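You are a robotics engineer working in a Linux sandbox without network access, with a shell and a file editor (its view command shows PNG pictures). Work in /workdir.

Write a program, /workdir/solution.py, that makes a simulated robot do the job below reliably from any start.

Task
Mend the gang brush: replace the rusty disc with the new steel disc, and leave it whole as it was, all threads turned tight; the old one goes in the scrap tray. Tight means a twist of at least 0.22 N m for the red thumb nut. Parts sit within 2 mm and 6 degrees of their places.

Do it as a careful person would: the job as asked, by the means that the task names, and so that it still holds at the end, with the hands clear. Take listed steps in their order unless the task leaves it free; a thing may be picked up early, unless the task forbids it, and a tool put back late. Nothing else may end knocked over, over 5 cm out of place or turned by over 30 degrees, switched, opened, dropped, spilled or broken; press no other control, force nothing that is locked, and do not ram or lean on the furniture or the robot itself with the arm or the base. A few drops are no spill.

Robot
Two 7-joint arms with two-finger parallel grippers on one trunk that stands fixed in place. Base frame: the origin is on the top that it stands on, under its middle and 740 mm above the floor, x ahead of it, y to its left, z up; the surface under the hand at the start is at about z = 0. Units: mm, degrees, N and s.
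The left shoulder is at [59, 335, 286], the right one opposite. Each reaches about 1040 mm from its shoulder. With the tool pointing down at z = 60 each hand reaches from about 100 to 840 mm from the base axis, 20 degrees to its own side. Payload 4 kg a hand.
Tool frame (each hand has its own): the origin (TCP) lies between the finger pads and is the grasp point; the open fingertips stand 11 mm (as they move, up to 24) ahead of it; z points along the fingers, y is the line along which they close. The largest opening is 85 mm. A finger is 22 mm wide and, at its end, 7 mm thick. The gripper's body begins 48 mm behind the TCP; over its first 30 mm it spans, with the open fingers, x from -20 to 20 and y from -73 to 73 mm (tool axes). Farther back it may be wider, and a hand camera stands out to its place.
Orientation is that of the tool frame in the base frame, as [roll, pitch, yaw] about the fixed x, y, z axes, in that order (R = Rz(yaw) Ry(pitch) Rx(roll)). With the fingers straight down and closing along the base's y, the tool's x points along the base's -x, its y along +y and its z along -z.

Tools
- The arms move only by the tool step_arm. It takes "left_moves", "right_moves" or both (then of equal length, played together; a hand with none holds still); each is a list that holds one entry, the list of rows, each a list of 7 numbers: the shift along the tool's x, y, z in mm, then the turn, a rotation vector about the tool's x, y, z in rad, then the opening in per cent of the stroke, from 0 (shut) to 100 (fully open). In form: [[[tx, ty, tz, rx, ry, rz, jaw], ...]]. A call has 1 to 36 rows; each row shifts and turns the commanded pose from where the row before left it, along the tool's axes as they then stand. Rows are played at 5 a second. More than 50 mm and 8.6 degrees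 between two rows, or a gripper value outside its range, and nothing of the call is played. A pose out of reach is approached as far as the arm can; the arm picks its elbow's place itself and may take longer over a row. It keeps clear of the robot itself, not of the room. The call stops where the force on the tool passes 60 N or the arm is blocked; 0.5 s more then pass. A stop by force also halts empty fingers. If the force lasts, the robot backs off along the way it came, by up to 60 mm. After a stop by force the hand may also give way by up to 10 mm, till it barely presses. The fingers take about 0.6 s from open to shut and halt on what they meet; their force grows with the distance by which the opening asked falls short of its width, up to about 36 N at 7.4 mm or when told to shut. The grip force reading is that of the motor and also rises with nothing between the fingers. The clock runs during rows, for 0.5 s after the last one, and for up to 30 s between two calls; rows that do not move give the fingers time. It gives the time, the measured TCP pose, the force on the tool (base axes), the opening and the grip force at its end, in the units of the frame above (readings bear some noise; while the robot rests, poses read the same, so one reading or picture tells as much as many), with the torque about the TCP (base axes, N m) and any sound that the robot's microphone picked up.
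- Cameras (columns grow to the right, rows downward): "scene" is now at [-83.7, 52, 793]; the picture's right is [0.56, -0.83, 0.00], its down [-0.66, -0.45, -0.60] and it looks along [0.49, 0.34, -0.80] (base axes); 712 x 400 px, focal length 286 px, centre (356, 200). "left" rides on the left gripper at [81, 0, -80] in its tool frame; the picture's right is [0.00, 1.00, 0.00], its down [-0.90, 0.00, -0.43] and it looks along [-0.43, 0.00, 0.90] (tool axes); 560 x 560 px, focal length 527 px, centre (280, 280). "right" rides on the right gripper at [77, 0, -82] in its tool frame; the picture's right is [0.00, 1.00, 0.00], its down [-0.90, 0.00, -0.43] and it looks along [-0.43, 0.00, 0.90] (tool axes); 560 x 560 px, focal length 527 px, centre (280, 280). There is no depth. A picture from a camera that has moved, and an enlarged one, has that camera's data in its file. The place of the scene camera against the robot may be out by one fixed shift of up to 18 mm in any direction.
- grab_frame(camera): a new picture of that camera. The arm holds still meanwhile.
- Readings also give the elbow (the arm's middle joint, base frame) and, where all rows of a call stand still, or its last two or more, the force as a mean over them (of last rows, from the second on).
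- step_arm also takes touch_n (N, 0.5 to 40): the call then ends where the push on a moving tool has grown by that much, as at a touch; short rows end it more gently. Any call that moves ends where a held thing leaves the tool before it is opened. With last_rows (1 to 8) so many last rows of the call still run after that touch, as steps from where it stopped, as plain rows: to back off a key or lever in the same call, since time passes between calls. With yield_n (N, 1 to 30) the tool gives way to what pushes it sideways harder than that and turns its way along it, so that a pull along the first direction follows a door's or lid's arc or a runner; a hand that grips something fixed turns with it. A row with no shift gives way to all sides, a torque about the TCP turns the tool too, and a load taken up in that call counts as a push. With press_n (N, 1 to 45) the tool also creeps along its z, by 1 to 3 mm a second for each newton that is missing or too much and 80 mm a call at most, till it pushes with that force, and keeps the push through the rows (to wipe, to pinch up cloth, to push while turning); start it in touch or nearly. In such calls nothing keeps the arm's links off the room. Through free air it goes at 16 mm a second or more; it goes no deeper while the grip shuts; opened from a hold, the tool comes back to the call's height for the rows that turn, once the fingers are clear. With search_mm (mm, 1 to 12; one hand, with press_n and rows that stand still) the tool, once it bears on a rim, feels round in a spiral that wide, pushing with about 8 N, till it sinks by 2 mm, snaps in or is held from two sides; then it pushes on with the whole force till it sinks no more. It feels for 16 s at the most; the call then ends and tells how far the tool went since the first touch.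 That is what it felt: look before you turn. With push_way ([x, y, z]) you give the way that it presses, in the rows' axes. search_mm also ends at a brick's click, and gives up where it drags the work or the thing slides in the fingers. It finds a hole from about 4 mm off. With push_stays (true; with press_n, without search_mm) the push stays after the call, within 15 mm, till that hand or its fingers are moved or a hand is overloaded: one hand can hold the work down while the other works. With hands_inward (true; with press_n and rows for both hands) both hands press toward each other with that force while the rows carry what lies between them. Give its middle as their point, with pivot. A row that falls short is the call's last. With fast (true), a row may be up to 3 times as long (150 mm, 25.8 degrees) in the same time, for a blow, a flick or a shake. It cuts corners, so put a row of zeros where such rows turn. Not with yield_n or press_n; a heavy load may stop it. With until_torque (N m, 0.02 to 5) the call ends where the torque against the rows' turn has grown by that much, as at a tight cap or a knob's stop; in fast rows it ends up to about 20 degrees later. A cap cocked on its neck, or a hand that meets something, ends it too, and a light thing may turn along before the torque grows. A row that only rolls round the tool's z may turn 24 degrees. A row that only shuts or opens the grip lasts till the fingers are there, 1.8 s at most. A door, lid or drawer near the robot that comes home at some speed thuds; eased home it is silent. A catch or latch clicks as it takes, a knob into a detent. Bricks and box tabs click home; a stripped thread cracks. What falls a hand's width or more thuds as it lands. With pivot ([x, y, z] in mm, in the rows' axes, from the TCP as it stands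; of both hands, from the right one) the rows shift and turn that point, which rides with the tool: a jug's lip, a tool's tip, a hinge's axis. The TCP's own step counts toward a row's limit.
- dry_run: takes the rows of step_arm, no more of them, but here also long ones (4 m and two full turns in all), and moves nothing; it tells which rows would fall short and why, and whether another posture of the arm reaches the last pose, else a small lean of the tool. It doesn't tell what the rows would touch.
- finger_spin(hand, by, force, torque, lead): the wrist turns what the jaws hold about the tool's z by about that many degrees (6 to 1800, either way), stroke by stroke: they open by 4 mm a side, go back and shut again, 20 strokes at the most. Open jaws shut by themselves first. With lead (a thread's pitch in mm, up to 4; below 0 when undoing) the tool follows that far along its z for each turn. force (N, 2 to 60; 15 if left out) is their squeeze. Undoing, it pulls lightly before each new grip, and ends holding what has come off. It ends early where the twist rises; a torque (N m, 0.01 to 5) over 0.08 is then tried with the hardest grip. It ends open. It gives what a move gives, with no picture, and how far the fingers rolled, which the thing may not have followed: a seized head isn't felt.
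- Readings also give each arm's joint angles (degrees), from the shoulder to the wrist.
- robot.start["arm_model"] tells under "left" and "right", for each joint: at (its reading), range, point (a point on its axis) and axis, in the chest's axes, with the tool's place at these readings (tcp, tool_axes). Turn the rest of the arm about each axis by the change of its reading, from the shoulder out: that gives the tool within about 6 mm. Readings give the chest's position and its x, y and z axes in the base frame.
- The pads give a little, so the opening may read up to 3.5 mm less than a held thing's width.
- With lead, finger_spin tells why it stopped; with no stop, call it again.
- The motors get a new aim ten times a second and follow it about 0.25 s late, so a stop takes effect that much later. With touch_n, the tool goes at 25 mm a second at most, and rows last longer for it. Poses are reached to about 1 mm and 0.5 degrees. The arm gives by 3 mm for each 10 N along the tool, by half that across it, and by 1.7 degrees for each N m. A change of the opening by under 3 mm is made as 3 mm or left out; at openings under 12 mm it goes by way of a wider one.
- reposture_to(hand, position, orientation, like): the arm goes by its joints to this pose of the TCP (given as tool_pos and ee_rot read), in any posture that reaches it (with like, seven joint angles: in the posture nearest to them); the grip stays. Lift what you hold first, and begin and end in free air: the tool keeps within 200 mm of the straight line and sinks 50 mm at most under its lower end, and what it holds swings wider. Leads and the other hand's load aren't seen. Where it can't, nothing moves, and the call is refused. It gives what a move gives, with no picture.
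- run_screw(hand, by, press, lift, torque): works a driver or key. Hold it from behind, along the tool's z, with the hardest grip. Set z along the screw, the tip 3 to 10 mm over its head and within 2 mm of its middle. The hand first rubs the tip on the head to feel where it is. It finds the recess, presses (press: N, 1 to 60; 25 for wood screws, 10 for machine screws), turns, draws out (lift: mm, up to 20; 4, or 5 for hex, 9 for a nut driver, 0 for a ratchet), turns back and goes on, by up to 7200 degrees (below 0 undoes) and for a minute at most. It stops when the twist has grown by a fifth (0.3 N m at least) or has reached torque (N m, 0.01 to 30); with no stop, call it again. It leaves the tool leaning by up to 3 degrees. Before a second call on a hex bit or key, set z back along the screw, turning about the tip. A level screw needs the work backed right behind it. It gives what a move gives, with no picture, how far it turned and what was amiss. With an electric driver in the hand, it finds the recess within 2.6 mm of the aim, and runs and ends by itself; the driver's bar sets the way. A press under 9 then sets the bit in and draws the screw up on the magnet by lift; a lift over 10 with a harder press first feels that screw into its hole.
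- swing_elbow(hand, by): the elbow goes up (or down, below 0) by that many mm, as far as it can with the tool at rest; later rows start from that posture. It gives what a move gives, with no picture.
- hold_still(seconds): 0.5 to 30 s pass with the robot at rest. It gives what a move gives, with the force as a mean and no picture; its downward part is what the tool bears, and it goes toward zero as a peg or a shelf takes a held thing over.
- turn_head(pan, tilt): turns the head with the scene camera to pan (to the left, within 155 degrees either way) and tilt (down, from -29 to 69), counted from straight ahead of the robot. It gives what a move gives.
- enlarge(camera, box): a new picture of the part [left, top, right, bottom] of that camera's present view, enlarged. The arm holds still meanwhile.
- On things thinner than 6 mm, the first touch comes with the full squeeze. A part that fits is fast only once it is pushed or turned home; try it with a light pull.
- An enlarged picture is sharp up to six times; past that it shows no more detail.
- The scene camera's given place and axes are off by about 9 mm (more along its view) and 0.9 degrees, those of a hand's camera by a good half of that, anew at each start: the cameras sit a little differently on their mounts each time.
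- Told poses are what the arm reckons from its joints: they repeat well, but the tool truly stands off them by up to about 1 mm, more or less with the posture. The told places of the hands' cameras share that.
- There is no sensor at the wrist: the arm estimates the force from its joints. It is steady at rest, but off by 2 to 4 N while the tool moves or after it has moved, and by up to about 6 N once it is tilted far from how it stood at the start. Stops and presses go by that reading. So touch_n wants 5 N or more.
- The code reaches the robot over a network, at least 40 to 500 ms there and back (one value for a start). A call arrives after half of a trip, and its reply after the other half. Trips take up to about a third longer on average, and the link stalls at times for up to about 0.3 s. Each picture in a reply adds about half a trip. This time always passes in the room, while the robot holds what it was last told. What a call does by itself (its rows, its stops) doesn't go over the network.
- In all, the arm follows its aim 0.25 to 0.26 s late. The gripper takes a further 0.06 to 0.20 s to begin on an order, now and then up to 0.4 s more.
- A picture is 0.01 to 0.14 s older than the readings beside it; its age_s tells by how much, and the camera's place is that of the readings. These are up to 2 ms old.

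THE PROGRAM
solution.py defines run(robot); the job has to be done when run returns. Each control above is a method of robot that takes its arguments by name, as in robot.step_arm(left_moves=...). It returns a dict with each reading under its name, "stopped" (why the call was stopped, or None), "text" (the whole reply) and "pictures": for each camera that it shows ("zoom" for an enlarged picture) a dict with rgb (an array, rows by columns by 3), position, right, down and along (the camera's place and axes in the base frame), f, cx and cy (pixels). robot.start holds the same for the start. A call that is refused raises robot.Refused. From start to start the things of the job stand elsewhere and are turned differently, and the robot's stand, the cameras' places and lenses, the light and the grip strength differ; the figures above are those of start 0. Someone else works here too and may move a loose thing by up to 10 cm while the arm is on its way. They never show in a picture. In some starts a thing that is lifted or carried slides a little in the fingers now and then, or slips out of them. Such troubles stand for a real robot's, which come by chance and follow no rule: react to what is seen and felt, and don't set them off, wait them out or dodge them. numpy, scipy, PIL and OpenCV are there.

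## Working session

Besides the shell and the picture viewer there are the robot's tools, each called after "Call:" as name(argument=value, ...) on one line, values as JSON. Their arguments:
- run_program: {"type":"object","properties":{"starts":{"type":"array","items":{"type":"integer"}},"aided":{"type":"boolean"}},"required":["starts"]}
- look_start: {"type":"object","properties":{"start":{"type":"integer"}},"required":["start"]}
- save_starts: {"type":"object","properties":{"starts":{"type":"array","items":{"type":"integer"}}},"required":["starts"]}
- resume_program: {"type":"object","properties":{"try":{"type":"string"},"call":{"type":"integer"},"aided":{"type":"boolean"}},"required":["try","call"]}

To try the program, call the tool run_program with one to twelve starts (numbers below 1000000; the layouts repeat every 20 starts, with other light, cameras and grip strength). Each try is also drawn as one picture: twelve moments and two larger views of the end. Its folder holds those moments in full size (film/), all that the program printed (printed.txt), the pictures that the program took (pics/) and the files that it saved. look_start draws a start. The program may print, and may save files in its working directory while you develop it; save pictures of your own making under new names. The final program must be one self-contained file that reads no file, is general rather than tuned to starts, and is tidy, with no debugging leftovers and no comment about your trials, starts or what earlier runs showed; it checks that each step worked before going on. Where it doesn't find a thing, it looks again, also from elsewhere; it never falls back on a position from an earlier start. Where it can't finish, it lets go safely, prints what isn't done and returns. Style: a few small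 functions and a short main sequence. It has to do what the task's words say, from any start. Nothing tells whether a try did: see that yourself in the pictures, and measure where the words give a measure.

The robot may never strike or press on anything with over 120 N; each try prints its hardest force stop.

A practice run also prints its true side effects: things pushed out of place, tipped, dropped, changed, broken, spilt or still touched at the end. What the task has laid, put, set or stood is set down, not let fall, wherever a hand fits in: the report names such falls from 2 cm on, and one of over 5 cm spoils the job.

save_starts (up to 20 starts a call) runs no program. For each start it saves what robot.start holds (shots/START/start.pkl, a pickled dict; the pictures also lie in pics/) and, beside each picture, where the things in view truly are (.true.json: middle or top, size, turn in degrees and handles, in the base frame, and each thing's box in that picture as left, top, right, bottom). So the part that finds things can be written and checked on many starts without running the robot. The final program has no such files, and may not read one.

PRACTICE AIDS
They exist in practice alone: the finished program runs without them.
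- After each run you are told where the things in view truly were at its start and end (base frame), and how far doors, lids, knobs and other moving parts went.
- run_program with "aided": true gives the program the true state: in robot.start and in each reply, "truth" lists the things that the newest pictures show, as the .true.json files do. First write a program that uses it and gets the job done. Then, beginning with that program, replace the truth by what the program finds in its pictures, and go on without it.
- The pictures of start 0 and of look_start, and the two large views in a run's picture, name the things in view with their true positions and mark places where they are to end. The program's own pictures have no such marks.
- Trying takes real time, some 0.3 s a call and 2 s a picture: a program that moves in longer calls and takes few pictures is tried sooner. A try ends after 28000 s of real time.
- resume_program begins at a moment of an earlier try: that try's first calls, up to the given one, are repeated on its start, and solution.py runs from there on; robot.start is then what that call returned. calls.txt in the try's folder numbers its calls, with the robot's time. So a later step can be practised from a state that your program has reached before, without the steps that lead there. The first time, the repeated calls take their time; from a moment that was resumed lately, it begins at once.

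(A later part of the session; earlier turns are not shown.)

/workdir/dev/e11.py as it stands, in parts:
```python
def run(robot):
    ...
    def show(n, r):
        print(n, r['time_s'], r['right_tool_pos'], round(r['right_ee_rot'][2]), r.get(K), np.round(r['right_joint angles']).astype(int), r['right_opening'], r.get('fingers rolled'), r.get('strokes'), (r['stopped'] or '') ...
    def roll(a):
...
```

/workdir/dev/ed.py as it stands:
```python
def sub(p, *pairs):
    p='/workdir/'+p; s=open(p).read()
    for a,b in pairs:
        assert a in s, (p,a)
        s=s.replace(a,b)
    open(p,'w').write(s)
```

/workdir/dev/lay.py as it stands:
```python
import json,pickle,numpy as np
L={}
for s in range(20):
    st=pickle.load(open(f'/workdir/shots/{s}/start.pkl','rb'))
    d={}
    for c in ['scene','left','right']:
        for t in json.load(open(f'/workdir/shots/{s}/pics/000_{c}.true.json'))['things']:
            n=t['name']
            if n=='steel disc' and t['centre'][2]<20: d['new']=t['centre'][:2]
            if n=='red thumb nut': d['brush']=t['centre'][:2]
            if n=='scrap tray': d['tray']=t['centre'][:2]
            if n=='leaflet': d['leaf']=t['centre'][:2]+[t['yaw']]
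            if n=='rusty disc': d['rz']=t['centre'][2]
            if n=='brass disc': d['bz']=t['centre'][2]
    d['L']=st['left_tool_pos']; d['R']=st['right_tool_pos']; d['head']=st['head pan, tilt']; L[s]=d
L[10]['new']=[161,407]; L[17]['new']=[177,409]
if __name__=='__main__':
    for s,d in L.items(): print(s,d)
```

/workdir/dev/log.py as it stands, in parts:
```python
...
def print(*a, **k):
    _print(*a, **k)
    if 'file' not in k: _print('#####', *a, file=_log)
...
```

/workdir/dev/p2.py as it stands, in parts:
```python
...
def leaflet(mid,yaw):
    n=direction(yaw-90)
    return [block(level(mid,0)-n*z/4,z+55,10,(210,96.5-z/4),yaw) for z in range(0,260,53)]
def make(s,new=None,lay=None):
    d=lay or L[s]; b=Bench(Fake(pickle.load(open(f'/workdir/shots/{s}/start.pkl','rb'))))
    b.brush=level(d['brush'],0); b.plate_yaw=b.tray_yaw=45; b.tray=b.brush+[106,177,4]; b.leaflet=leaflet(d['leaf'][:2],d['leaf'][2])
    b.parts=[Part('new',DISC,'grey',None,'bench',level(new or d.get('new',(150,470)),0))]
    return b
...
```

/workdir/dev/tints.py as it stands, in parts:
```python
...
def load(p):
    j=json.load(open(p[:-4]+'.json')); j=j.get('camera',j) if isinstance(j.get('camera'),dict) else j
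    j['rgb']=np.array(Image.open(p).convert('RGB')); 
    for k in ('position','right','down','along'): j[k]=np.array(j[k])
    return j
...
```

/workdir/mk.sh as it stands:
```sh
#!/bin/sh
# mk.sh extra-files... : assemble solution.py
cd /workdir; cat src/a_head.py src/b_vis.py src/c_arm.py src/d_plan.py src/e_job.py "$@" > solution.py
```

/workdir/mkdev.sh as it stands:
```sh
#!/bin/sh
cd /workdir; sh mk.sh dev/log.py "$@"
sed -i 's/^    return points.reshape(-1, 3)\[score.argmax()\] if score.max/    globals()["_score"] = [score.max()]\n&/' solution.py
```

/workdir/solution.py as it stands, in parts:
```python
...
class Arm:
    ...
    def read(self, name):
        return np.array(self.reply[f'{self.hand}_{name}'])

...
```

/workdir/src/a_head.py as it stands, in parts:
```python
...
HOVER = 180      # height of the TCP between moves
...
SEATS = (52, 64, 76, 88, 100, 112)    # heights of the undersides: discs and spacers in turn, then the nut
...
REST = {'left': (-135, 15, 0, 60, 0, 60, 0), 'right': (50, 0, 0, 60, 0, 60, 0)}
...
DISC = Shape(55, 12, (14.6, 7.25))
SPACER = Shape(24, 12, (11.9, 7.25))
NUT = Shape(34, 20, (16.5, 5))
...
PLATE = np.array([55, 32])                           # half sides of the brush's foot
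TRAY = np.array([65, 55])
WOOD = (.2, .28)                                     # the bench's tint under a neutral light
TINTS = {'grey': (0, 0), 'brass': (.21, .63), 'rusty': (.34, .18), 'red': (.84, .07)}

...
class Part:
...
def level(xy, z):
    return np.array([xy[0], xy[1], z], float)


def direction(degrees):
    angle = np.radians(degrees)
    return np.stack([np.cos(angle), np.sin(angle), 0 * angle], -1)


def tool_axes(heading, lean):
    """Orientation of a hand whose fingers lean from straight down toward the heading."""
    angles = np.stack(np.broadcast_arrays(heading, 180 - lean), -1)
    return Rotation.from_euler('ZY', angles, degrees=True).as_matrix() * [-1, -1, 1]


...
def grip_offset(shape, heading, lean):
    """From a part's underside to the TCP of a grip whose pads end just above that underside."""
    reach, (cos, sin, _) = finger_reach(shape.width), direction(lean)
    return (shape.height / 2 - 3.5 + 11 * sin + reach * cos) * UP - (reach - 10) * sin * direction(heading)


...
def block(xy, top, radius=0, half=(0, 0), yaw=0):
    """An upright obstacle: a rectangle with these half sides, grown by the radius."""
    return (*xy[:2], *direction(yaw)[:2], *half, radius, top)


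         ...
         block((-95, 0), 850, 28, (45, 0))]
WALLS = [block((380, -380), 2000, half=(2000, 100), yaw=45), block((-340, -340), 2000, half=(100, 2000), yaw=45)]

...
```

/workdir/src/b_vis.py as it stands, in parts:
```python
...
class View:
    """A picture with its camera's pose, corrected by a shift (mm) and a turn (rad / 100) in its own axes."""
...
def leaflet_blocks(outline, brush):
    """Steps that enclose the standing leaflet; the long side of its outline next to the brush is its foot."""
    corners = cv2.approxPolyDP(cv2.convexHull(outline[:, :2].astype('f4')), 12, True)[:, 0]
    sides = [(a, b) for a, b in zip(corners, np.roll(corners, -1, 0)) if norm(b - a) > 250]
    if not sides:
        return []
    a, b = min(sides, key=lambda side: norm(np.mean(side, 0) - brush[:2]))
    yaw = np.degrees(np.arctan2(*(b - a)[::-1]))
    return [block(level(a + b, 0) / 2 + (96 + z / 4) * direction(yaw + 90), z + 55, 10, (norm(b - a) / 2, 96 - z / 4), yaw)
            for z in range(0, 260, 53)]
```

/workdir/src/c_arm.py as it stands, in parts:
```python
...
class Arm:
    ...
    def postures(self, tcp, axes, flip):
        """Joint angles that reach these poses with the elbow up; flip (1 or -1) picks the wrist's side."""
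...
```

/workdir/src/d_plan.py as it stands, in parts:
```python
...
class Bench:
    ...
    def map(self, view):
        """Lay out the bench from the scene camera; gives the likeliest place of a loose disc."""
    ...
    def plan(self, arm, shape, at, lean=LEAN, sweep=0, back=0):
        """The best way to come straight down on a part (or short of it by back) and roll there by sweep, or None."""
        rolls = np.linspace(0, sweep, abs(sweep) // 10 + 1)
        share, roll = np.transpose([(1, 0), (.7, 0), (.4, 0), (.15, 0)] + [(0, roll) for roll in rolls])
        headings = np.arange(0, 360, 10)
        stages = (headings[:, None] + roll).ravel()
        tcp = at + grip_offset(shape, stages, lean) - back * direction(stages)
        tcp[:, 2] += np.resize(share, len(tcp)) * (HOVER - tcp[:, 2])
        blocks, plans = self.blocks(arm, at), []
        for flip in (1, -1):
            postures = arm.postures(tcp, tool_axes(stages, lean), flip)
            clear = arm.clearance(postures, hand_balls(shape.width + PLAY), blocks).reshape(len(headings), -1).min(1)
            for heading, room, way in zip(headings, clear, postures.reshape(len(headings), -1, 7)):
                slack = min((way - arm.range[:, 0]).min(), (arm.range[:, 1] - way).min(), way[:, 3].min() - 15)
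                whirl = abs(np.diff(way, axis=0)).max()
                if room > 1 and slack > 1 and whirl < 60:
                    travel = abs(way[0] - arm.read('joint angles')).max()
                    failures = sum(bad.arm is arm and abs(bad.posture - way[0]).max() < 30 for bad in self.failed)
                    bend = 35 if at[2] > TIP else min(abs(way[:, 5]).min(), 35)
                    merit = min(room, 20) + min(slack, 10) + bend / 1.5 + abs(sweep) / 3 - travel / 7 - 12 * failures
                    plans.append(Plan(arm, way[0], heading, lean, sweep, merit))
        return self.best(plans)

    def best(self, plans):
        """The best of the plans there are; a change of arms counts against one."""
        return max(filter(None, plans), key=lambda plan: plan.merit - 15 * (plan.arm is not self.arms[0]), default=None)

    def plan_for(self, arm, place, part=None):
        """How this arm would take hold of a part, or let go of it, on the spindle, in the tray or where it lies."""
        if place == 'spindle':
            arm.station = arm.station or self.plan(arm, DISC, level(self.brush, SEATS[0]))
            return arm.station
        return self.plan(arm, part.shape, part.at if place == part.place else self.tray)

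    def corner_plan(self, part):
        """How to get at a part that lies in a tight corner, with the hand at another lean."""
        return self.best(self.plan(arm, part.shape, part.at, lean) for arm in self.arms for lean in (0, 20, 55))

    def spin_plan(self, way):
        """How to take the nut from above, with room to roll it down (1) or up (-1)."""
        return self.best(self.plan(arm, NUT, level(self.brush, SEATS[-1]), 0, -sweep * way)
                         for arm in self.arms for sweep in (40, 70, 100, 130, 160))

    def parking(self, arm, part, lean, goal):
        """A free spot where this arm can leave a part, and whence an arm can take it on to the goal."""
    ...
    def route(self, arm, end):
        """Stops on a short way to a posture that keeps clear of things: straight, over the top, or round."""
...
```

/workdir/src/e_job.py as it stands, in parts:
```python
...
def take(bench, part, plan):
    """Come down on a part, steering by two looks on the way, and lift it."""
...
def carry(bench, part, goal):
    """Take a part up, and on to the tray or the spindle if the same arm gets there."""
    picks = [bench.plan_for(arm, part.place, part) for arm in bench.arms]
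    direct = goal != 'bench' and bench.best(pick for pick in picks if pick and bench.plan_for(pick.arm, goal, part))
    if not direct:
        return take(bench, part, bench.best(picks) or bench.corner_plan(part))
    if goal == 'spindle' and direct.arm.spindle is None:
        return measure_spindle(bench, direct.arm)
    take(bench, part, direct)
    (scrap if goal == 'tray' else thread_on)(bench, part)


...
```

```bash
cd /workdir/dev; cat > sim.py <<'E'
from p2 import *
from tints import load
import glob,os
def runs():
    R={}
    for r in sorted(glob.glob('/workdir/runs/019_*')+glob.glob('/workdir/runs/02*')):
        if glob.glob(r+'/pics/0[01][1-9]_scene.png') or glob.glob(r+'/pics/0?0_scene.png')[1:]: R.setdefault(int(r.split('start')[1])%20,[]).append(r)
    return R
def mapped(run):
    s=int(run.split('start')[1])%20; b=make(s); true=b.leaflet; brush=b.brush.copy(); new=b.parts[0]; b.parts=[]
    p=sorted(x for x in glob.glob(run+'/pics/*_scene.png') if '/000_' not in x)[0]
    v=View(load(p)); b.map(v); v.at+=level(brush-b.brush,0); b.map(v); b.brush=brush; b.tray=brush+[106,177,4]; b.tray_yaw=45; b.parts=[new]
    return b,true
if __name__=='__main__':
  for s,rs in sorted(runs().items()):
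    for run in rs:
        b,true=mapped(run); t=np.array(true[0]); e=np.array(b.leaflet[0]); u=t[2:4]*np.sign(t[2]); n=np.array([u[1],-u[0]])
        eu=e[2:4]*np.sign(e[2]); en=np.array([eu[1],-eu[0]])
        c=[(e[:2]+k*e[4]*eu-e[5]*en-t[:2]) for k in (-1,1)]
        print(s,run[14:].ljust(12),'front corners along',*['%5.0f'%(x@u) for x in c],'depth (true -96)',*['%5.0f'%(x@n) for x in c],'lean dir',np.array(b.leaflet[-1][:2])-e[:2], np.array(true[-1][:2])-t[:2])
E
python sim.py
```

```text
0 019_start0   front corners along  -205   219 depth (true -96)   -88   -90 lean dir [ 42.99 -30.99] [ 42.88 -31.15]
1 019_start1   front corners along  -202   215 depth (true -96)   -88   -95 lean dir [ 46.78 -24.91] [ 46.35 -25.69]
2 019_start2   front corners along  -192   202 depth (true -96)   -96   -95 lean dir [ 46.28 -25.83] [ 46.35 -25.69]
2 024_start22  front corners along  -192   211 depth (true -96)   -96   -95 lean dir [ 46.31 -25.78] [ 46.35 -25.69]
3 020_start3   front corners along  -211   214 depth (true -96)   -93   -93 lean dir [ 42.34 -31.88] [ 42.33 -31.90]
4 024_start4   front corners along  -209   193 depth (true -96)   -92   -96 lean dir [ 47.92 -22.64] [ 47.64 -23.23]
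5 019_start5   front corners along  -202   210 depth (true -96)   -83  -101 lean dir [ 38.49 -36.44] [ 36.82 -38.13]
5 024_start25  front corners along  -216   211 depth (true -96)   -85   -90 lean dir [ 37.23 -37.72] [ 36.82 -38.13]
6 019_start6   front corners along  -191   208 depth (true -96)   -98   -99 lean dir [ 24.97 -46.75] [ 24.88 -46.80]
7 025_start7   front corners along  -205   200 depth (true -96)   -95  -102 lean dir [ 31.88 -42.34] [ 31.15 -42.88]
8 025_start8   front corners along  -199   211 depth (true -96)   -91   -94 lean dir [ 46.55 -25.34] [ 46.35 -25.69]
9 025_start9   front corners along  -208   216 depth (true -96)   -96   -92 lean dir [ 38.46 -36.46] [ 38.76 -36.15]
10 020_start10  front corners along  -201   218 depth (true -96)  -105  -101 lean dir [ 36.45 -38.48] [ 36.82 -38.13]
11 024_start11  front corners along  -201   221 depth (true -96)   -93   -99 lean dir [ 38.71 -36.20] [ 38.13 -36.82]
12 019_start12  front corners along  -194   226 depth (true -96)   -92   -92 lean dir [ 43.47 -30.33] [ 43.42 -30.40]
13 020_start13  front corners along  -208   217 depth (true -96)   -84   -94 lean dir [ 38.94 -35.95] [ 38.13 -36.82]
13 024_start13  front corners along  -208   219 depth (true -96)   -84   -91 lean dir [ 38.70 -36.22] [ 38.13 -36.82]
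14 020_start14  front corners along  -195   237 depth (true -96)   -96  -101 lean dir [ 26.98 -45.62] [ 26.50 -45.90]
15 020_start15  front corners along  -215   209 depth (true -96)   -91   -93 lean dir [ 36.97 -37.97] [ 36.82 -38.13]
15 024_start15  front corners along  -215   209 depth (true -96)   -91   -93 lean dir [ 36.97 -37.97] [ 36.82 -38.13]
15 025_start35  front corners along  -207   206 depth (true -96)  -100  -101 lean dir [ 36.96 -37.99] [ 36.82 -38.13]
16 025_start16  front corners along  -201   209 depth (true -96)   -98  -104 lean dir [ 31.05 -42.95] [ 30.40 -43.42]
17 020_start17  front corners along  -205   140 depth (true -96)   -92  -109 lean dir [ 26.36 -45.98] [ 24.06 -47.22]
18 025_start18  front corners along  -200   207 depth (true -96)   -88  -100 lean dir [ 45.26 -27.57] [ 44.45 -28.87]
19 025_start19  front corners along  -207   233 depth (true -96)   -89  -101 lean dir [ 33.69 -40.91] [ 32.63 -41.76]
```

```bash
cd /workdir/dev; python - <<'E'
from ed import sub
sub('src/a_head.py',("WALLS = [block((380, -380), 2000, half=(2000, 100), yaw=45), block((-340, -340), 2000, half=(100, 2000), yaw=45)]",
"WALLS = [block((380, -380), 2000, 90, (2000, 100), 45),    # grown by what the elbow may stray from its plan\n         block((-340, -340), 2000, 0, (100, 2000), 45)]"),
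("TRAY = np.array([65, 55])\n","TRAY = np.array([65, 55])\nLEAFLET = 420                                        # width of the standing leaflet\n"))
sub('src/b_vis.py',('''    yaw = np.degrees(np.arctan2(*(b - a)[::-1]))
    return [block(level(a + b, 0) / 2 + (96 + z / 4) * direction(yaw + 90), z + 55, 10, (norm(b - a) / 2, 96 - z / 4), yaw)
''','''    yaw, half = np.degrees(np.arctan2(*(b - a)[::-1])), max(norm(b - a), LEAFLET) / 2
    near, along = (a, half) if norm(a) < norm(b) else (b, -half)    # its far end may be hidden
    foot = level(near, 0) + along * direction(yaw)
    return [block(foot + (96 + z / 4) * direction(yaw + 90), z + 55, 10, (half + 15, 96 - z / 4), yaw)
'''))
sub('src/d_plan.py',('''                    merit = min(room, 20) + min(slack, 10) + bend / 1.5 + abs(sweep) / 3 - travel / 7 - 12 * failures
''','''                    merit = min(room, 20) + min(slack, 10) + min(bend / 1.5, 2 * bend - 27) + abs(sweep) / 3
                    merit -= travel / 7 + 12 * failures
'''))
E
cd ..; sh mk.sh; cd dev; cat > sim2.py <<'E'
from sim import *
from multiprocessing import Pool
def desc(b,p,shape,at):
    if p is None: return '   -NONE-   '
    a=p.arm; tcp=at+grip_offset(shape,p.heading,p.lean); zs=np.linspace(tcp[2],HOVER,5); T=np.array([level(tcp,z) for z in zs])
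    q=a.postures(T,np.array([tool_axes(p.heading,p.lean)]*5),np.sign(p.posture[5]) if 0 else 1)
    return '%s%d/%d m%.0f b%.0f'%(a.hand[0],p.heading,p.lean,p.merit,abs(q[:,5]).min())
def go(b,p):
    if p.arm is not b.arms[0]:
        b.arms[0].reply=dict(b.arms[0].reply,**{b.arms[0].hand+'_joint angles':REST[b.arms[0].hand]}); b.arms.reverse()
    b.route(p.arm,p.posture); p.arm.reply=dict(p.arm.reply,**{p.arm.hand+'_joint angles':p.posture})
def one(run):
    b,_=mapped(run); new=b.parts[0]; out=[run[14:].replace('_start','/').ljust(6)]
    for a in b.arms: a.reply=dict(a.reply,**{a.hand+'_joint angles':REST[a.hand]})
    try:
        p=b.spin_plan(-1); go(b,p)
        for sh,seat in zip((NUT,DISC,SPACER,DISC,SPACER),SEATS[::-1]):
            part=Part('x',sh,'grey',seat,'spindle',level(b.brush,seat)); b.parts.append(part)
            if sh!=NUT: p=b.best(b.plan_for(a,'spindle') for a in b.arms); go(b,p)
            part.place='hand'; p,spot=b.parking(b.arms[0],part,p.lean,'bench')
            out.append('%4d,%4d '%tuple(spot[:2])+desc(b,p,sh,spot) if p else 'NO SPOT'); go(b,p); part.place,part.at='bench',spot
        out.append('|| tray '+desc(b,b.best(b.plan_for(a,'tray',new) for a in b.arms),DISC,b.tray))
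        out.append('new '+desc(b,b.best(b.plan_for(a,'bench',new) for a in b.arms),DISC,new.at)+' alt '+desc(b,b.corner_plan(new),DISC,new.at))
        new.place='spindle'
        m=[]
        for part in b.parts[:0:-1]:
            p=b.best(b.plan_for(a,'bench',part) for a in b.arms); m.append('%.0f'%p.merit if p else 'NONE'); part.place='spindle'
        out.append('back '+' '.join(m))
    except Setback as e: out.append(str(e))
    return '|'.join(out)
if __name__=='__main__':
    for r in Pool(2).imap(one,[rs[-1] for s,rs in sorted(runs().items())]): print(r)
E
time python sim2.py
```

```text
019/0 | 510, 490 l20/0 m47 b37| 130, 230 l200/40 m36 b33|  30, 210 l130/40 m35 b39| -50, 170 l140/40 m34 b39|  90, 150 l200/40 m28 b33||| tray l310/40 m26 b48|new l270/40 m26 b38 alt l300/55 m34 b43|back 39 45 45 41 44
019/1 | 250, 170 r280/0 m49 b44|  50, 210 r140/40 m51 b37|  70, 130 r180/40 m48 b60| 150,  70 r200/40 m46 b73| -30, 210 r150/40 m51 b38||| tray r110/40 m29 b40|new r130/40 m50 b38 alt r150/20 m49 b35|back 53 47 51 52 39
024/22| 450, 410 l10/0 m45 b27| 430, 330 l280/40 m50 b47| 310, 550 l320/40 m49 b45| 350, 270 l240/40 m47 b54| 490, 470 l300/40 m50 b51||| tray l320/40 m37 b50|new l150/40 m34 b40 alt l120/55 m34 b46|back 53 49 47 51 52
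020/3 | 510, 510 l330/0 m48 b38| 250, 330 l100/40 m34 b40| 230, 250 l80/40 m34 b42| 590, 490 l310/40 m49 b49| 570, 570 l320/40 m48 b48||| tray l320/40 m38 b50|new l310/40 m48 b48 alt l280/20 m49 b38|back 53 52 35 35 52
024/4 | 270, 190 r300/0 m51 b48|  50, 210 r140/40 m51 b37| 210, 130 r110/40 m49 b34| 310, 290 r100/40 m46 b27|  90, 130 r140/40 m50 b39||| tray r110/40 m27 b40|new r110/40 m42 b28 alt r210/20 m41 b67|back 53 43 51 52 46
024/25| 250, 190 r280/0 m51 b47| 110,  90 r180/40 m49 b60| 190, 150 r190/40 m46 b80| -70, 150 r170/40 m51 b45| 270, 270 r100/40 m44 b25||| tray r130/40 m33 b48|new r120/40 m27 b24 alt r160/20 m41 b35|back 47 50 44 47 42
019/6 |  50, 150 r300/0 m48 b37| -30, 190 r190/40 m49 b65| -10, 110 r220/40 m49 b77|-110, 130 r200/40 m48 b61| 390, 370 r20/40 m32 b44||| tray r110/40 m22 b40|new r90/40 m-10 b6 alt r340/0 m30 b47|back 52 37 34 37 34
025/7 | 250, 190 r340/0 m49 b47|  90, 210 r130/40 m51 b35| 170, 170 r180/40 m47 b73| 110, 110 r180/40 m48 b61| 310, 230 r20/40 m41 b36||| tray r110/40 m23 b40|new r120/40 m19 b22 alt r110/55 m27 b36|back 53 36 35 41 49
025/8 | 270, 190 r300/0 m51 b48|  90, 210 r130/40 m51 b35| 190, 170 r130/40 m51 b40| 310, 270 r100/40 m47 b27|  10, 230 r140/40 m51 b35||| tray r110/40 m29 b40|new r180/40 m49 b58 alt r180/20 m48 b39|back 53 45 50 52 46
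025/9 |  70,  90 r50/0 m38 b30| -10, 170 r200/40 m50 b71| -90, 170 r190/40 m48 b59|-150, 110 r200/40 m47 b57| -70, 110 r210/40 m48 b68||| tray r120/40 m28 b52|new r190/40 m51 b72 alt r200/20 m51 b58|back 53 52 52 52 51
020/10| 390, 370 l250/0 m37 b19| 350, 290 l240/40 m50 b55| 290, 230 l220/40 m42 b52| 210, 190 l190/40 m37 b50| 430, 310 l280/40 m50 b46||| tray l320/40 m34 b44|new l280/40 m22 b37 alt l300/55 m24 b47|back 53 38 43 50 52
024/11| 270, 210 r10/0 m48 b51|  90, 230 r140/40 m50 b40| 190, 190 r190/40 m46 b85| 350, 290 r20/40 m36 b37|  10, 230 r140/40 m50 b35||| tray r100/40 m26 b38|new r120/40 m49 b33 alt r160/20 m48 b37|back 53 37 45 52 41
019/12| 390, 610 l20/0 m49 b31| 310, 570 l320/40 m51 b47| 510, 490 l280/40 m47 b67| 370, 350 l230/40 m45 b65| 570, 550 l340/40 m50 b35||| tray l340/40 m36 b43|new l130/40 m38 b40 alt l110/55 m37 b49|back 53 43 47 49 50
024/13| 410, 410 l30/0 m41 b22| 190, 230 l200/40 m45 b43| 470, 450 l300/40 m50 b48| 350, 310 l260/40 m34 b48| 130, 170 l190/40 m43 b40||| tray l310/40 m26 b48|new l240/40 m33 b59 alt l250/20 m34 b33|back 53 29 45 51 43
020/14|  70, 130 r290/0 m47 b34| -10, 170 r200/40 m48 b71| -90, 170 r190/40 m46 b59| 130,  70 r120/40 m19 b37| -70, 110 r210/40 m46 b68||| tray r100/40 m20 b29|new r90/40 m-18 b7 alt r180/20 m45 b53|back 53 26 52 52 43
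025/35| 270, 190 r260/0 m48 b48| 130, 110 r190/40 m48 b69|  10, 230 r140/40 m51 b35| -50, 170 r170/40 m51 b47| 270, 290 r100/40 m40 b25||| tray r120/40 m31 b44|new r160/40 m48 b46 alt r170/20 m48 b37|back 43 49 50 45 42
025/16| 410, 350 l250/0 m41 b21| 350, 290 l240/40 m50 b55| 290, 230 l240/40 m36 b45| 430, 430 l300/40 m50 b45| 210, 250 l80/40 m33 b41||| tray l130/40 m29 b54|new r130/40 m36 b34 alt r100/55 m39 b37|back 53 46 38 32 40
020/17| 410, 410 l230/0 m41 b22| 170, 190 l70/40 m32 b45| 470, 450 l290/40 m49 b54| 230, 110 l50/40 m32 b49| 150, 270 l80/40 m26 b34||| tray l140/40 m27 b59|new l270/40 m6 b40 alt r110/20 m33 b45|back 48 50 35 52 34
025/18| 310, 550 l0/0 m37 b19| 270, 310 l90/40 m34 b40| 290, 230 l60/40 m35 b41| 190, 250 l80/40 m34 b39| 310, 170 l40/40 m35 b40||| tray l110/40 m26 b49|new l130/40 m46 b39 alt l110/55 m46 b47|back 53 50 52 50 31
025/19|  70, 110 r310/0 m45 b32| -10, 170 r200/40 m50 b71| -90, 170 r190/40 m48 b59| -90,  90 r220/40 m35 b70| -10, 250 r120/40 m34 b22||| tray r110/40 m27 b40|new r110/40 m37 b24 alt r160/20 m46 b40|back 44 31 51 51 43
real	3m22.597s
user	5m57.310s
sys	0m7.103s
```

```bash
cd /workdir/dev; python - <<'E'
from ed import sub
sub('src/d_plan.py',('''        """How to get at a part that lies in a tight corner, with the hand at another lean."""
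        return self.best(self.plan(arm, part.shape, part.at, lean) for arm in self.arms for lean in (0, 20, 55))
''','''        """How to get at a loose part that lies in a tight corner, with the hand at another lean."""
        leans = () if part.place == 'spindle' else (0, 20, 55)
        return self.best(self.plan(arm, part.shape, part.at, lean) for arm in self.arms for lean in leans)
'''))
sub('src/e_job.py',('''    """Take a part up, and on to the tray or the spindle if the same arm gets there."""
    picks = [bench.plan_for(arm, part.place, part) for arm in bench.arms]
    direct = goal != 'bench' and bench.best(pick for pick in picks if pick and bench.plan_for(pick.arm, goal, part))
    if not direct:
        return take(bench, part, bench.best(picks) or bench.corner_plan(part))
''','''    """Take a part up, and on to the tray or the spindle if one arm does both with ease."""
    picks = [bench.plan_for(arm, part.place, part) for arm in bench.arms]
    easy = [pick for pick in picks if pick and pick.merit > 0]
    direct = goal != 'bench' and bench.best(pick for pick in easy if bench.plan_for(pick.arm, goal, part))
    if not direct:
        return take(bench, part, bench.best(easy or picks + [bench.corner_plan(part)]))
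'''))
E
cd ..; sh mkdev.sh; python -c "import ast;ast.parse(open('solution.py').read())"
```

```text
(no output)
```

Call:
run_program(starts=[35,16,26,34,29,39], aided=true)

```text
start 35: the program ran to its end; ended at 1604 s after 720 calls; force stops 0; side effects: none; picture: runs/026_start35/film.png
truly, at the start (base frame, mm): steel disc middle [44.0, 140.0, 6.0], turned 71.0 degrees; brass disc middle [148.0, 247.0, 82.0], turned -135.0 degrees; steel disc middle [148.0, 247.0, 106.0], turned -135.0 degrees; red thumb nut middle [148.0, 247.0, 122.0], turned -135.0 degrees; rusty disc middle [148.0, 247.0, 58.0], turned -135.0 degrees; scrap top [255.0, 424.0, 4.0], turned -135.0 degrees; leaflet middle [340.0, 6.0, 133.0], turned -136.0 degrees; seal carton middle [438.0, 608.0, 10.0], turned -51.0 degrees; brass impeller middle [523.0, 523.0, 9.0], turned -135.0 degrees; scrap tray middle [255.0, 424.0, 15.0], turned -135.0 degrees
truly, at the end (base frame, mm): steel disc middle [148.0, 248.0, 58.0], turned 42.0 degrees; brass disc middle [148.0, 248.0, 82.0], turned -134.0 degrees; steel disc middle [149.0, 248.0, 106.0], turned -134.0 degrees; red thumb nut middle [148.0, 247.0, 122.0], turned -33.0 degrees; rusty disc middle [254.0, 425.0, 10.0], turned -145.0 degrees; scrap top [255.0, 424.0, 4.0], turned -135.0 degrees
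truly, parts that move: brown mailer right inner wall turns from 90 (shut) to 0 (open) degrees: 0 at the start, 0 to 0 on the way, 0 at the end; brown mailer right wall top turns from 90 (shut) to 0 (open) degrees: 0 at the start, 0 to 0 on the way, 0 at the end; brown mailer right outer wall turns from 90 (shut) to 0 (open) degrees: -0 at the start, -0 to -0 on the way, -0 at the end
grey spacer: the fingers do not hold it
The brush is mended.

start 16: the program ran to its end; ended at 1478 s after 589 calls; force stops 0; side effects: none; picture: runs/026_start16/film.png
truly, at the start (base frame, mm): steel disc middle [82.0, 231.0, 6.0], turned -37.0 degrees; brass disc middle [255.0, 354.0, 82.0], turned -135.0 degrees; steel disc middle [255.0, 354.0, 106.0], turned -135.0 degrees; red thumb nut middle [255.0, 354.0, 122.0], turned -135.0 degrees; rusty disc middle [255.0, 354.0, 58.0], turned -135.0 degrees; scrap top [361.0, 530.0, 4.0], turned -135.0 degrees; leaflet middle [399.0, 97.0, 133.0], turned -145.0 degrees; scrap tray middle [361.0, 530.0, 15.0], turned -135.0 degrees; brass impeller middle [629.0, 629.0, 9.0], turned -135.0 degrees
truly, at the end (base frame, mm): steel disc middle [255.0, 354.0, 58.0], turned -47.0 degrees; brass disc middle [255.0, 354.0, 82.0], turned -135.0 degrees; steel disc middle [254.0, 354.0, 106.0], turned 145.0 degrees; red thumb nut middle [255.0, 354.0, 122.0], turned -28.0 degrees; rusty disc middle [360.0, 531.0, 10.0], turned -125.0 degrees; scrap top [361.0, 530.0, 4.0], turned -135.0 degrees
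truly, parts that move: brown mailer right inner wall turns from 90 (shut) to 0 (open) degrees: 0 at the start, 0 to 0 on the way, 0 at the end; brown mailer right wall top turns from 90 (shut) to 0 (open) degrees: 0 at the start, 0 to 0 on the way, 0 at the end; brown mailer right back ear turns from 90 (shut) to 0 (open) degrees: 0 at the start, 0 to 0 on the way, 0 at the end; brown mailer right lid wing turns from 90 (shut) to 0 (open) degrees: 0 at the start, 0 to 0 on the way, 0 at the end; brown mailer right outer wall turns from 90 (shut) to 0 (open) degrees: -0 at the start, -0 to -0 on the way, -0 at the end; brown mailer right front ear turns from 90 (shut) to 0 (open) degrees: -0 at the start, -0 to -0 on the way, -0 at the end
The brush is mended.

start 26: the program ran to its end; ended at 1511 s after 640 calls; force stops 0; side effects: none; picture: runs/026_start26/film.png
truly, at the start (base frame, mm): steel disc middle [102.0, 227.0, 6.0], turned -14.0 degrees; brass disc middle [184.0, 283.0, 82.0], turned -135.0 degrees; steel disc middle [184.0, 283.0, 106.0], turned -135.0 degrees; red thumb nut middle [184.0, 283.0, 122.0], turned -135.0 degrees; rusty disc middle [184.0, 283.0, 58.0], turned -135.0 degrees; scrap top [290.0, 460.0, 4.0], turned -135.0 degrees; leaflet middle [385.0, 161.0, 133.0], turned -152.0 degrees; scrap tray middle [290.0, 460.0, 15.0], turned -135.0 degrees; seal carton middle [474.0, 643.0, 10.0], turned -51.0 degrees; brass impeller middle [559.0, 559.0, 9.0], turned -135.0 degrees; brown mailer right inner wall middle [578.0, 703.0, 2.0], turned to 0.0 degrees (shut 90.0, open 0.0)
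truly, at the end (base frame, mm): steel disc middle [184.0, 283.0, 58.0], turned 117.0 degrees; brass disc middle [184.0, 283.0, 82.0], turned -46.0 degrees; black spacer middle [184.0, 283.0, 94.0], turned -136.0 degrees; steel disc middle [184.0, 283.0, 106.0], turned -136.0 degrees; red thumb nut middle [184.0, 283.0, 122.0], turned -107.0 degrees; rusty disc middle [287.0, 461.0, 10.0], turned 175.0 degrees; scrap top [290.0, 460.0, 4.0], turned -135.0 degrees
truly, parts that move: brown mailer right inner wall turns from 90 (shut) to 0 (open) degrees: 0 at the start, 0 to 0 on the way, 0 at the end; brown mailer right wall top turns from 90 (shut) to 0 (open) degrees: 0 at the start, 0 to 0 on the way, 0 at the end; brown mailer right outer wall turns from 90 (shut) to 0 (open) degrees: -0 at the start, -0 to -0 on the way, -0 at the end; brown mailer right front ear turns from 90 (shut) to 0 (open) degrees: -0 at the start, -0 to -0 on the way, -0 at the end; brown mailer right back ear turns from 90 (shut) to 0 (open) degrees: 0 at the start, 0 to 0 on the way, 0 at the end; brown mailer front wall turns from 90 (shut) to 0 (open) degrees: 0 at the start, 0 to 0 on the way, 0 at the end
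nut: reposture_to was refused: it found no way there; nothing moved
The brush is mended.

start 34: the program ran to its end; ended at 1688 s after 704 calls; force stops 0; side effects: none; picture: runs/026_start34/film.png
truly, at the start (base frame, mm): steel disc middle [95.0, 208.0, 6.0], turned -98.0 degrees; brass disc middle [184.0, 283.0, 82.0], turned -135.0 degrees; steel disc middle [184.0, 283.0, 106.0], turned -135.0 degrees; red thumb nut middle [184.0, 283.0, 122.0], turned -135.0 degrees; rusty disc middle [184.0, 283.0, 58.0], turned -135.0 degrees; scrap top [290.0, 460.0, 4.0], turned -135.0 degrees; leaflet middle [395.0, 196.0, 133.0], turned -150.0 degrees; scrap tray middle [290.0, 460.0, 15.0], turned -135.0 degrees
truly, at the end (base frame, mm): steel disc middle [184.0, 283.0, 58.0], turned -63.0 degrees; brass disc middle [184.0, 283.0, 82.0], turned -35.0 degrees; steel disc middle [184.0, 283.0, 106.0], turned -46.0 degrees; red thumb nut middle [184.0, 283.0, 122.0], turned -16.0 degrees; rusty disc middle [288.0, 461.0, 10.0], turned 155.0 degrees; scrap top [290.0, 460.0, 4.0], turned -135.0 degrees
truly, parts that move: brown mailer right inner wall turns from 90 (shut) to 0 (open) degrees: 0 at the start, 0 to 0 on the way, 0 at the end; brown mailer right outer wall turns from 90 (shut) to 0 (open) degrees: -0 at the start, -0 to -0 on the way, -0 at the end; brown mailer right back ear turns from 90 (shut) to 0 (open) degrees: 0 at the start, 0 to 0 on the way, 0 at the end; brown mailer right front ear turns from 90 (shut) to 0 (open) degrees: -0 at the start, -0 to -0 on the way, -0 at the end; brown mailer right lid wing turns from 90 (shut) to 0 (open) degrees: 0 at the start, 0 to 0 on the way, 0 at the end
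new disc: it is not where it was
new disc: no clear way for the left arm
new disc: no clear way for the left arm
new disc: no clear way for the left arm
The brush is mended.

start 29: the program ran to its end; ended at 1505 s after 611 calls; force stops 0; side effects: none; picture: runs/026_start29/film.png
truly, at the start (base frame, mm): steel disc middle [91.0, 175.0, 6.0], turned 62.0 degrees; brass disc middle [184.0, 283.0, 82.0], turned -135.0 degrees; steel disc middle [184.0, 283.0, 106.0], turned -135.0 degrees; red thumb nut middle [184.0, 283.0, 122.0], turned -135.0 degrees; rusty disc middle [184.0, 283.0, 58.0], turned -135.0 degrees; scrap top [290.0, 460.0, 4.0], turned -135.0 degrees; leaflet middle [404.0, 186.0, 133.0], turned -134.0 degrees; seal carton middle [474.0, 643.0, 10.0], turned -51.0 degrees; brass impeller middle [559.0, 559.0, 9.0], turned -135.0 degrees; brown mailer right inner wall middle [578.0, 703.0, 2.0], turned to 0.0 degrees (shut 90.0, open 0.0); brown mailer right wall top middle [603.0, 727.0, 2.0], turned to 0.0 degrees (shut 90.0, open 0.0); brown mailer right outer wall middle [627.0, 752.0, 2.0], turned to -0.0 degrees (shut 90.0, open 0.0); scrap tray middle [290.0, 460.0, 15.0], turned -135.0 degrees; brown mailer right front ear middle [573.0, 820.0, 2.0], turned to -0.0 degrees (shut 90.0, open 0.0); brown mailer right back ear middle [696.0, 697.0, 2.0], turned to 0.0 degrees (shut 90.0, open 0.0); brown mailer right lid wing middle [765.0, 642.0, 2.0], turned to 0.0 degrees (shut 90.0, open 0.0)
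truly, at the end (base frame, mm): steel disc middle [184.0, 283.0, 58.0], turned 42.0 degrees; brass disc middle [184.0, 283.0, 82.0], turned -137.0 degrees; steel disc middle [184.0, 283.0, 106.0], turned -137.0 degrees; red thumb nut middle [184.0, 283.0, 122.0], turned -79.0 degrees; rusty disc middle [290.0, 461.0, 10.0], turned 164.0 degrees; scrap top [290.0, 460.0, 4.0], turned -135.0 degrees
truly, parts that move: brown mailer right inner wall turns from 90 (shut) to 0 (open) degrees: 0 at the start, 0 to 0 on the way, 0 at the end; brown mailer right wall top turns from 90 (shut) to 0 (open) degrees: 0 at the start, 0 to 0 on the way, 0 at the end; brown mailer right outer wall turns from 90 (shut) to 0 (open) degrees: -0 at the start, -0 to -0 on the way, -0 at the end; brown mailer right front ear turns from 90 (shut) to 0 (open) degrees: -0 at the start, -0 to -0 on the way, -0 at the end; brown mailer right back ear turns from 90 (shut) to 0 (open) degrees: 0 at the start, 0 to 0 on the way, 0 at the end; brown mailer right lid wing turns from 90 (shut) to 0 (open) degrees: 0 at the start, 0 to 0 on the way, 0 at the end
nut: reposture_to was refused: it found no way there; nothing moved
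The brush is mended.

start 39: the program ran to its end; ended at 1426 s after 635 calls; force stops 0; side effects: none; picture: runs/026_start39/film.png
truly, at the start (base frame, mm): steel disc middle [98.0, 191.0, 6.0], turned -128.0 degrees; brass disc middle [184.0, 283.0, 82.0], turned -135.0 degrees; steel disc middle [184.0, 283.0, 106.0], turned -135.0 degrees; red thumb nut middle [184.0, 283.0, 122.0], turned -135.0 degrees; rusty disc middle [184.0, 283.0, 58.0], turned -135.0 degrees; scrap top [290.0, 460.0, 4.0], turned -135.0 degrees; leaflet middle [408.0, 195.0, 133.0], turned -142.0 degrees; seal carton middle [474.0, 643.0, 10.0], turned -51.0 degrees; scrap tray middle [290.0, 460.0, 15.0], turned -135.0 degrees; brass impeller middle [559.0, 559.0, 9.0], turned -135.0 degrees; brown mailer right inner wall middle [578.0, 703.0, 2.0], turned to 0.0 degrees (shut 90.0, open 0.0)
truly, at the end (base frame, mm): steel disc middle [184.0, 283.0, 58.0], turned -148.0 degrees; brass disc middle [184.0, 283.0, 82.0], turned -137.0 degrees; steel disc middle [184.0, 283.0, 106.0], turned -137.0 degrees; red thumb nut middle [184.0, 283.0, 122.0], turned -43.0 degrees; rusty disc middle [287.0, 458.0, 10.0], turned 165.0 degrees; scrap top [290.0, 460.0, 4.0], turned -135.0 degrees
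truly, parts that move: brown mailer right inner wall turns from 90 (shut) to 0 (open) degrees: 0 at the start, 0 to 0 on the way, 0 at the end; brown mailer right wall top turns from 90 (shut) to 0 (open) degrees: 0 at the start, 0 to 0 on the way, 0 at the end
nut: it has moved
nut: it is not where it was
nut: reposture_to was refused: it found no way there; nothing moved
The brush is mended.
```

```bash
cd /workdir; grep -ho '!!.*' runs/026*/log.txt | sort | uniq -c; grep -h -A3 -B1 'pulls_free' runs/026_start35/log.txt | cut -c1-190 | tail -14; echo; grep -n -B14 -A22 'no clear way' runs/026_start34/log.txt | cut -c1-180 | sed -n '1,64p'
```

```text
255 638.9 (517) fing r stroke [148.1 247.8 150.2] F [ 1.6  0.1 -1. ] o 50.5 q [ 74  46 -15  68  12  68 -69] rolled -100.0 2
256 640.2 (518) step r stroke>pulls_free>grip [148.1 247.8 150.2] F [ 1.5  0.2 -0.8] o 33.4 q [ 74  46 -15  68  12  68 -69]
257 642.2 (519) step r stroke>pulls_free>rise [148.1 247.4 158.1] F [ 1.6  0.1 -1.6] o 33.4 q [ 74  45 -15  68  11  68 -69]
258 643.4 (520) step r stroke>lift>rise [148.3 247.8 180. ] F [ 1.7 -0.5 -1.4] o 33.4 q [ 74  44 -15  65  11  72 -68]
259 646.9 (526) repo r park>set_down>travel [269.6 190.1 180.4] F [ 0.8 -0.4 -0.8] o 33.4 q [ 68  40   0  72   0  68 -58]
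260 648.4 (527) step r park>set_down [269.9 190.   69.5] F [ 1.9  0.9 -0.7] o 33.4 q [ 68  48   0  80   0  53 -58]

432-393 reposture_to REFUSED it found no way there; nothing moved [338.  102.2 455.6] [  40.8   14.5    0.4   63.2    1.7  112.2 -110.2]
433-394 reposture_to REFUSED it found no way there; nothing moved [383.3 152.3 444.5] [  33.4   15.4    0.4   64.2    5.7  110.2 -113.4]
434-395 963.4 (804) repo l find_again>search>look_at>travel [411.1 157.6 372.7] F [ 1.2 -1.7 -1.4] o 85.3 q [  25   17    1   74   -3   97 -128]
435-396 966.9 (806) repo l find_again>search>look_at>travel [406.6 130.3 379. ] F [-1.  -1.7 -0.4] o 85.3 q [  61    6   -5  106   50   77 -137]
436-397 970.4 (807) repo l find_again>search>look_at>travel [201.9 -82.3 415.5] F [-0.1 -1.5  1.2] o 85.3 q [ 103   -5   -3  138  103   55 -144]
437-398 972.8 (809) repo l find_again>search>look_at>travel [180.8 -67.5 179.8] F [ 0.4 -1.3 -0.8] o 85.3 q [  89   14   -3  139   99   27 -134]
438-399 pic left find_again>search>look_at
439-      find 55 grey [ 250. -150.   12.] 170 -> [ -0.9 116.3] 0.82
440-400 977.1 (816) repo l find_again>search>look_at>travel [182.1 -80.4 266.3] F [ 1.3 -1.6 -0.5] o 85.3 q [  87    2   -5  139   99   26 -134]
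441-401 979.9 (818) repo l find_again>search>look_at>travel [317.3 -86.1 303.4] F [ 0.3 -0.3 -1.9] o 85.3 q [  84   16   -2  110   61   58 -141]
442-402 982.7 (819) repo l find_again>search>look_at>travel [247.1 -52.5 263.7] F [-2.3 -1.  -1. ] o 85.3 q [  81   31    0   81   24   89 -148]
443-403 984.1 (820) repo l find_again>search>look_at>travel [244.4 -39.  179.8] F [-0.2  0.1 -0.1] o 85.3 q [  81   43    1   81   24   89 -149]
444-404 pic left find_again>search>look_at
445-      find 55 grey [249.1 -33.7  12. ] 10 -> [ 0.  -0.9] 0.97
446:##### new disc: no clear way for the left arm
447-405 986.1 (822) step l regroup>rise [244.2 -38.9 180.5] F [ 0.6 -0.6 -0.8] o 85.3 q [  81   43    0   81   24   89 -148]
448:##### new disc: no clear way for the left arm
449-406 988.0 (825) step l regroup>rise [244.2 -38.9 180.5] F [ 0.5 -0.5 -0.8] o 85.3 q [  81   43    0   81   24   89 -148]
450:##### new disc: no clear way for the left arm
451-407 989.7 (827) step l regroup>rise [244.2 -38.9 180.5] F [ 0.6 -0.6 -0.8] o 85.3 q [  81   43    0   81   24   89 -148]
452-408 993.4 (832) repo l measure_spindle>travel [239.9 -14.5 457.7] F [-0.3 -0.7 -2. ] o 85.3 q [  81    3    0   81   24   89 -148]
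453-409 997.4 (834) repo l measure_spindle>travel [  57.7 -188.8  527.3] F [ 1.6 -3.2 -0.5] o 85.3 q [ 78  -6   1 100 -37  37 -94]
454-410 1001.3 (836) repo l measure_spindle>travel [ 268.5 -115.2  553.5] F [ 0.  -3.1  0.6] o 85.3 q [  72  -16   -2  117 -100  -14  -39]
455-411 1005.2 (838) repo l measure_spindle>travel [197.1 232.4 263.8] F [ 0.6 -1.4 -2.1] o 85.3 q [  70  -25    0  136 -160  -67   16]
456-412 1007.9 (840) repo l measure_spindle>travel [182.2 276.3 179.9] F [ 0.1 -0.3 -0.4] o 85.3 q [  70   15   -1  135 -160  -67   15]
457-413 1009.0 (840) step l measure_spindle>grip [182.2 276.2 180. ] F [ 0.1 -0.3 -0.4] o 67.3 q [  70   15   -1  135 -160  -67   15]
458-414 1009.8 (841) step l measure_spindle [182.5 276.2 157.5] F [ 1.3 -0.7 -0.3] o 67.3 q [  70   20   -1  137 -159  -62   13]
459-415 pic left measure_spindle
460-      find 12 None [183.7 282.3 127. ] 4 -> [ 0.5 -0.2] 0.95
461-416 1011.0 (842) step l measure_spindle>rise [182.3 276.3 180.2] F [ 1.2 -0.2 -0.7] o 67.3 q [  69   15   -2  136 -160  -67   15]
462-417 1014.6 (845) repo l take>travel [198.4 234.4 264.5] F [ 1.  -0.9 -1.2] o 67.3 q [  67  -25   -3  136 -160  -66   16]
463-418 1017.6 (847) repo l take>travel [241.8 -17.7 453.8] F [-0.2 -0.6 -1.6] o 67.3 q [  78    1   -6   86 -152  -84   36]
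464-419 1020.2 (848) repo l take>travel [244.5 -39.5 179.7] F [ 0.1 -0.4 -0.6] o 67.3 q [  84   40    0   86 -152  -84   36]
465-420 1021.3 (849) step l take>grip [244.5 -39.4 179.8] F [ 0.  -0.4 -0.6] o 67.3 q [  84   40    0   87 -152  -84   36]
466-421 1022.2 (849) step l take [244.5 -39.4 179.8] F [ 0.  -0.4 -0.6] o 67.3 q [  84   40    0   87 -152  -84   36]
467-422 pic left take
468-      find 55 grey [249.1 -34.6  12. ] 130 -> [0.  0.4] 0.97
469-423 1024.7 (852) step l take [244.8 -38.9  69.3] F [-1.  -1.3 -0.8] o 67.3 q [  84   51    1   90 -151  -71   29]
470-424 pic left take
471-      find 55 grey [249.1 -34.1  12. ] 15 -> [-0.3 -0.5] 0.98
472-425 1026.2 (854) step l take [244.2 -39.3  69.7] F [-0.5  0.  -2.1] o 67.3 q [  84   51    1   90 -151  -71   29]
```

```bash
cd /workdir; grep -n -B24 -A50 'it is not where it was' runs/026_start34/log.txt | grep -v 'REFUSED' | cut -c1-170 | grep -v 'travel'
```

```text
355-324 807.2 (700) step r park>set_down>lower>rise [173.5 -70.1 180.2] F [ 0.4 -0.1 -2.3] o 67.7 q [ 49  16  -1 118 -17  60 141]
356-325 pic right park>set_down ('steel di', 168, -70, 6, 0)
357-      find 55 grey [170. -70.  12.] 25 -> [0.4 0.4] 0.92
362-330 818.0 (708) step r measure_spindle>grip [189.1 283.  180.2] F [ 0.1 -2.1 -0.7] o 67.7 q [ 61  66  -5  32 -32 101 116]
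363-331 818.9 (708) step r measure_spindle [190.2 282.8 158.5] F [ 1.8 -2.  -0.1] o 67.7 q [ 61  67  -2  34 -33  99 118]
364-332 pic right measure_spindle
365-      find 12 None [183.7 282.3 127. ] 4 -> [1.1 0.4] 0.97
366-333 820.1 (710) step r measure_spindle>rise [189.7 282.2 180.2] F [ 0.9 -1.3 -1.1] o 67.7 q [ 61  66  -3  32 -33 101 116]
372-339 835.6 (718) step r take>grip [167.9 -63.6 180.1] F [ 0.5 -1.  -2.6] o 67.7 q [  82   34   -3  101 -163  -84   16]
373-340 836.5 (718) step r take [167.9 -63.6 180.1] F [ 0.6 -1.1 -2.5] o 67.7 q [  82   34   -3  101 -163  -84   16]
374-341 pic right take
375-      find 55 grey [170.4 -69.6  12. ] 130 -> [-2.2  2.6] 0.96
376-342 839.1 (721) step r take [166.4 -61.4  69.1] F [ 2.  -0.3 -2.6] o 67.7 q [  84   46   -2  104 -162  -68   12]
377-343 pic right take ('steel di', 224, -45, 6, 0)
378-      find 55 grey [168.3 -67.   12. ] 15 -> None -0.00
379:##### new disc: it is not where it was
380-344 840.9 (724) step r regroup>rise [166.  -60.7 179.9] F [ 3.2  0.1 -3.5] o 67.7 q [  83   34   -3  101 -163  -84   16]
381-345 841.8 (724) step r find_again>grip [165.9 -60.7 179.7] F [ 3.2  0.2 -3.7] o 67.7 q [  83   34   -3  100 -163  -84   16]
386-350 pic right find_again>look_at ('steel di', 249, -34, 6, 0)
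387-      find 55 grey [183.7 282.3  64. ] 3 -> None -0.00
397-360 pic left find_again>search>look_at
398-      find 55 grey [150.  30.  12.] 170 -> [ 99.  -63.2] 0.59
409-371 pic right find_again>search>look_at
410-      find 55 grey [270. -50.  12.] 170 -> [-23.4  16.9] 0.82
```

```bash
cd /workdir; sh mk.sh; python -m pyflakes solution.py 2>&1 | head; awk 'length>120 {print FILENAME": "FNR": "length": "$0}' src/*.py; wc -l solution.py; python - <<'E'
import ast,re
s=open('/workdir/solution.py').read(); t=ast.parse(s)
names=[n.name for n in ast.walk(t) if isinstance(n,(ast.FunctionDef,ast.ClassDef))]+[x.id for n in t.body if isinstance(n,ast.Assign) for x in n.targets if isinstance(x,ast.Name)]+[a.asname or a.name for n in t.body if isinstance(n,(ast.Import,ast.ImportFrom)) for a in n.names]
print([n for n in names if len(re.findall(r'\b'+n+r'\b',s))<2])
print(sorted([(n.end_lineno-n.lineno+1,n.name) for n in ast.walk(t) if isinstance(n,ast.FunctionDef)])[-8:])
E
```

```text
python3.13: No module named pyflakes
src/b_vis.py: 20: 124:         return np.log(cv2.remap(self.rgb, pixels, None, cv2.INTER_LINEAR, borderMode=cv2.BORDER_REPLICATE) + np.float32(15))
src/d_plan.py: 10: 127:         self.top = self.spots = None                             # points of the bench top: all, and those with room round them
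src/d_plan.py: 13: 125:         self.gauge = None                                        # a slanting look at the tight nut: its plan and what it saw
src/d_plan.py: 40: 121:             stack = min((part.seat for part in self.parts if part.seat and part.place in ('bench', 'hand')), default=140)
src/e_job.py: 70: 126:             part = Part(f"{colour} {'disc' if shape == DISC else 'spacer'}", shape, colour, seat, at=level(bench.brush, seat))
src/e_job.py: 237: 126:     stopped = arm.call('finger_spin', hand=arm.hand, by=way * min(abs(plan.sweep), room), lead=way * PITCH, force=25, **limit)
901 solution.py
[]
[(19, 'map'), (20, 'take'), (20, 'thread_on'), (21, 'route'), (23, 'calibrate'), (23, 'plan'), (27, 'find'), (27, 'stroke')]
```

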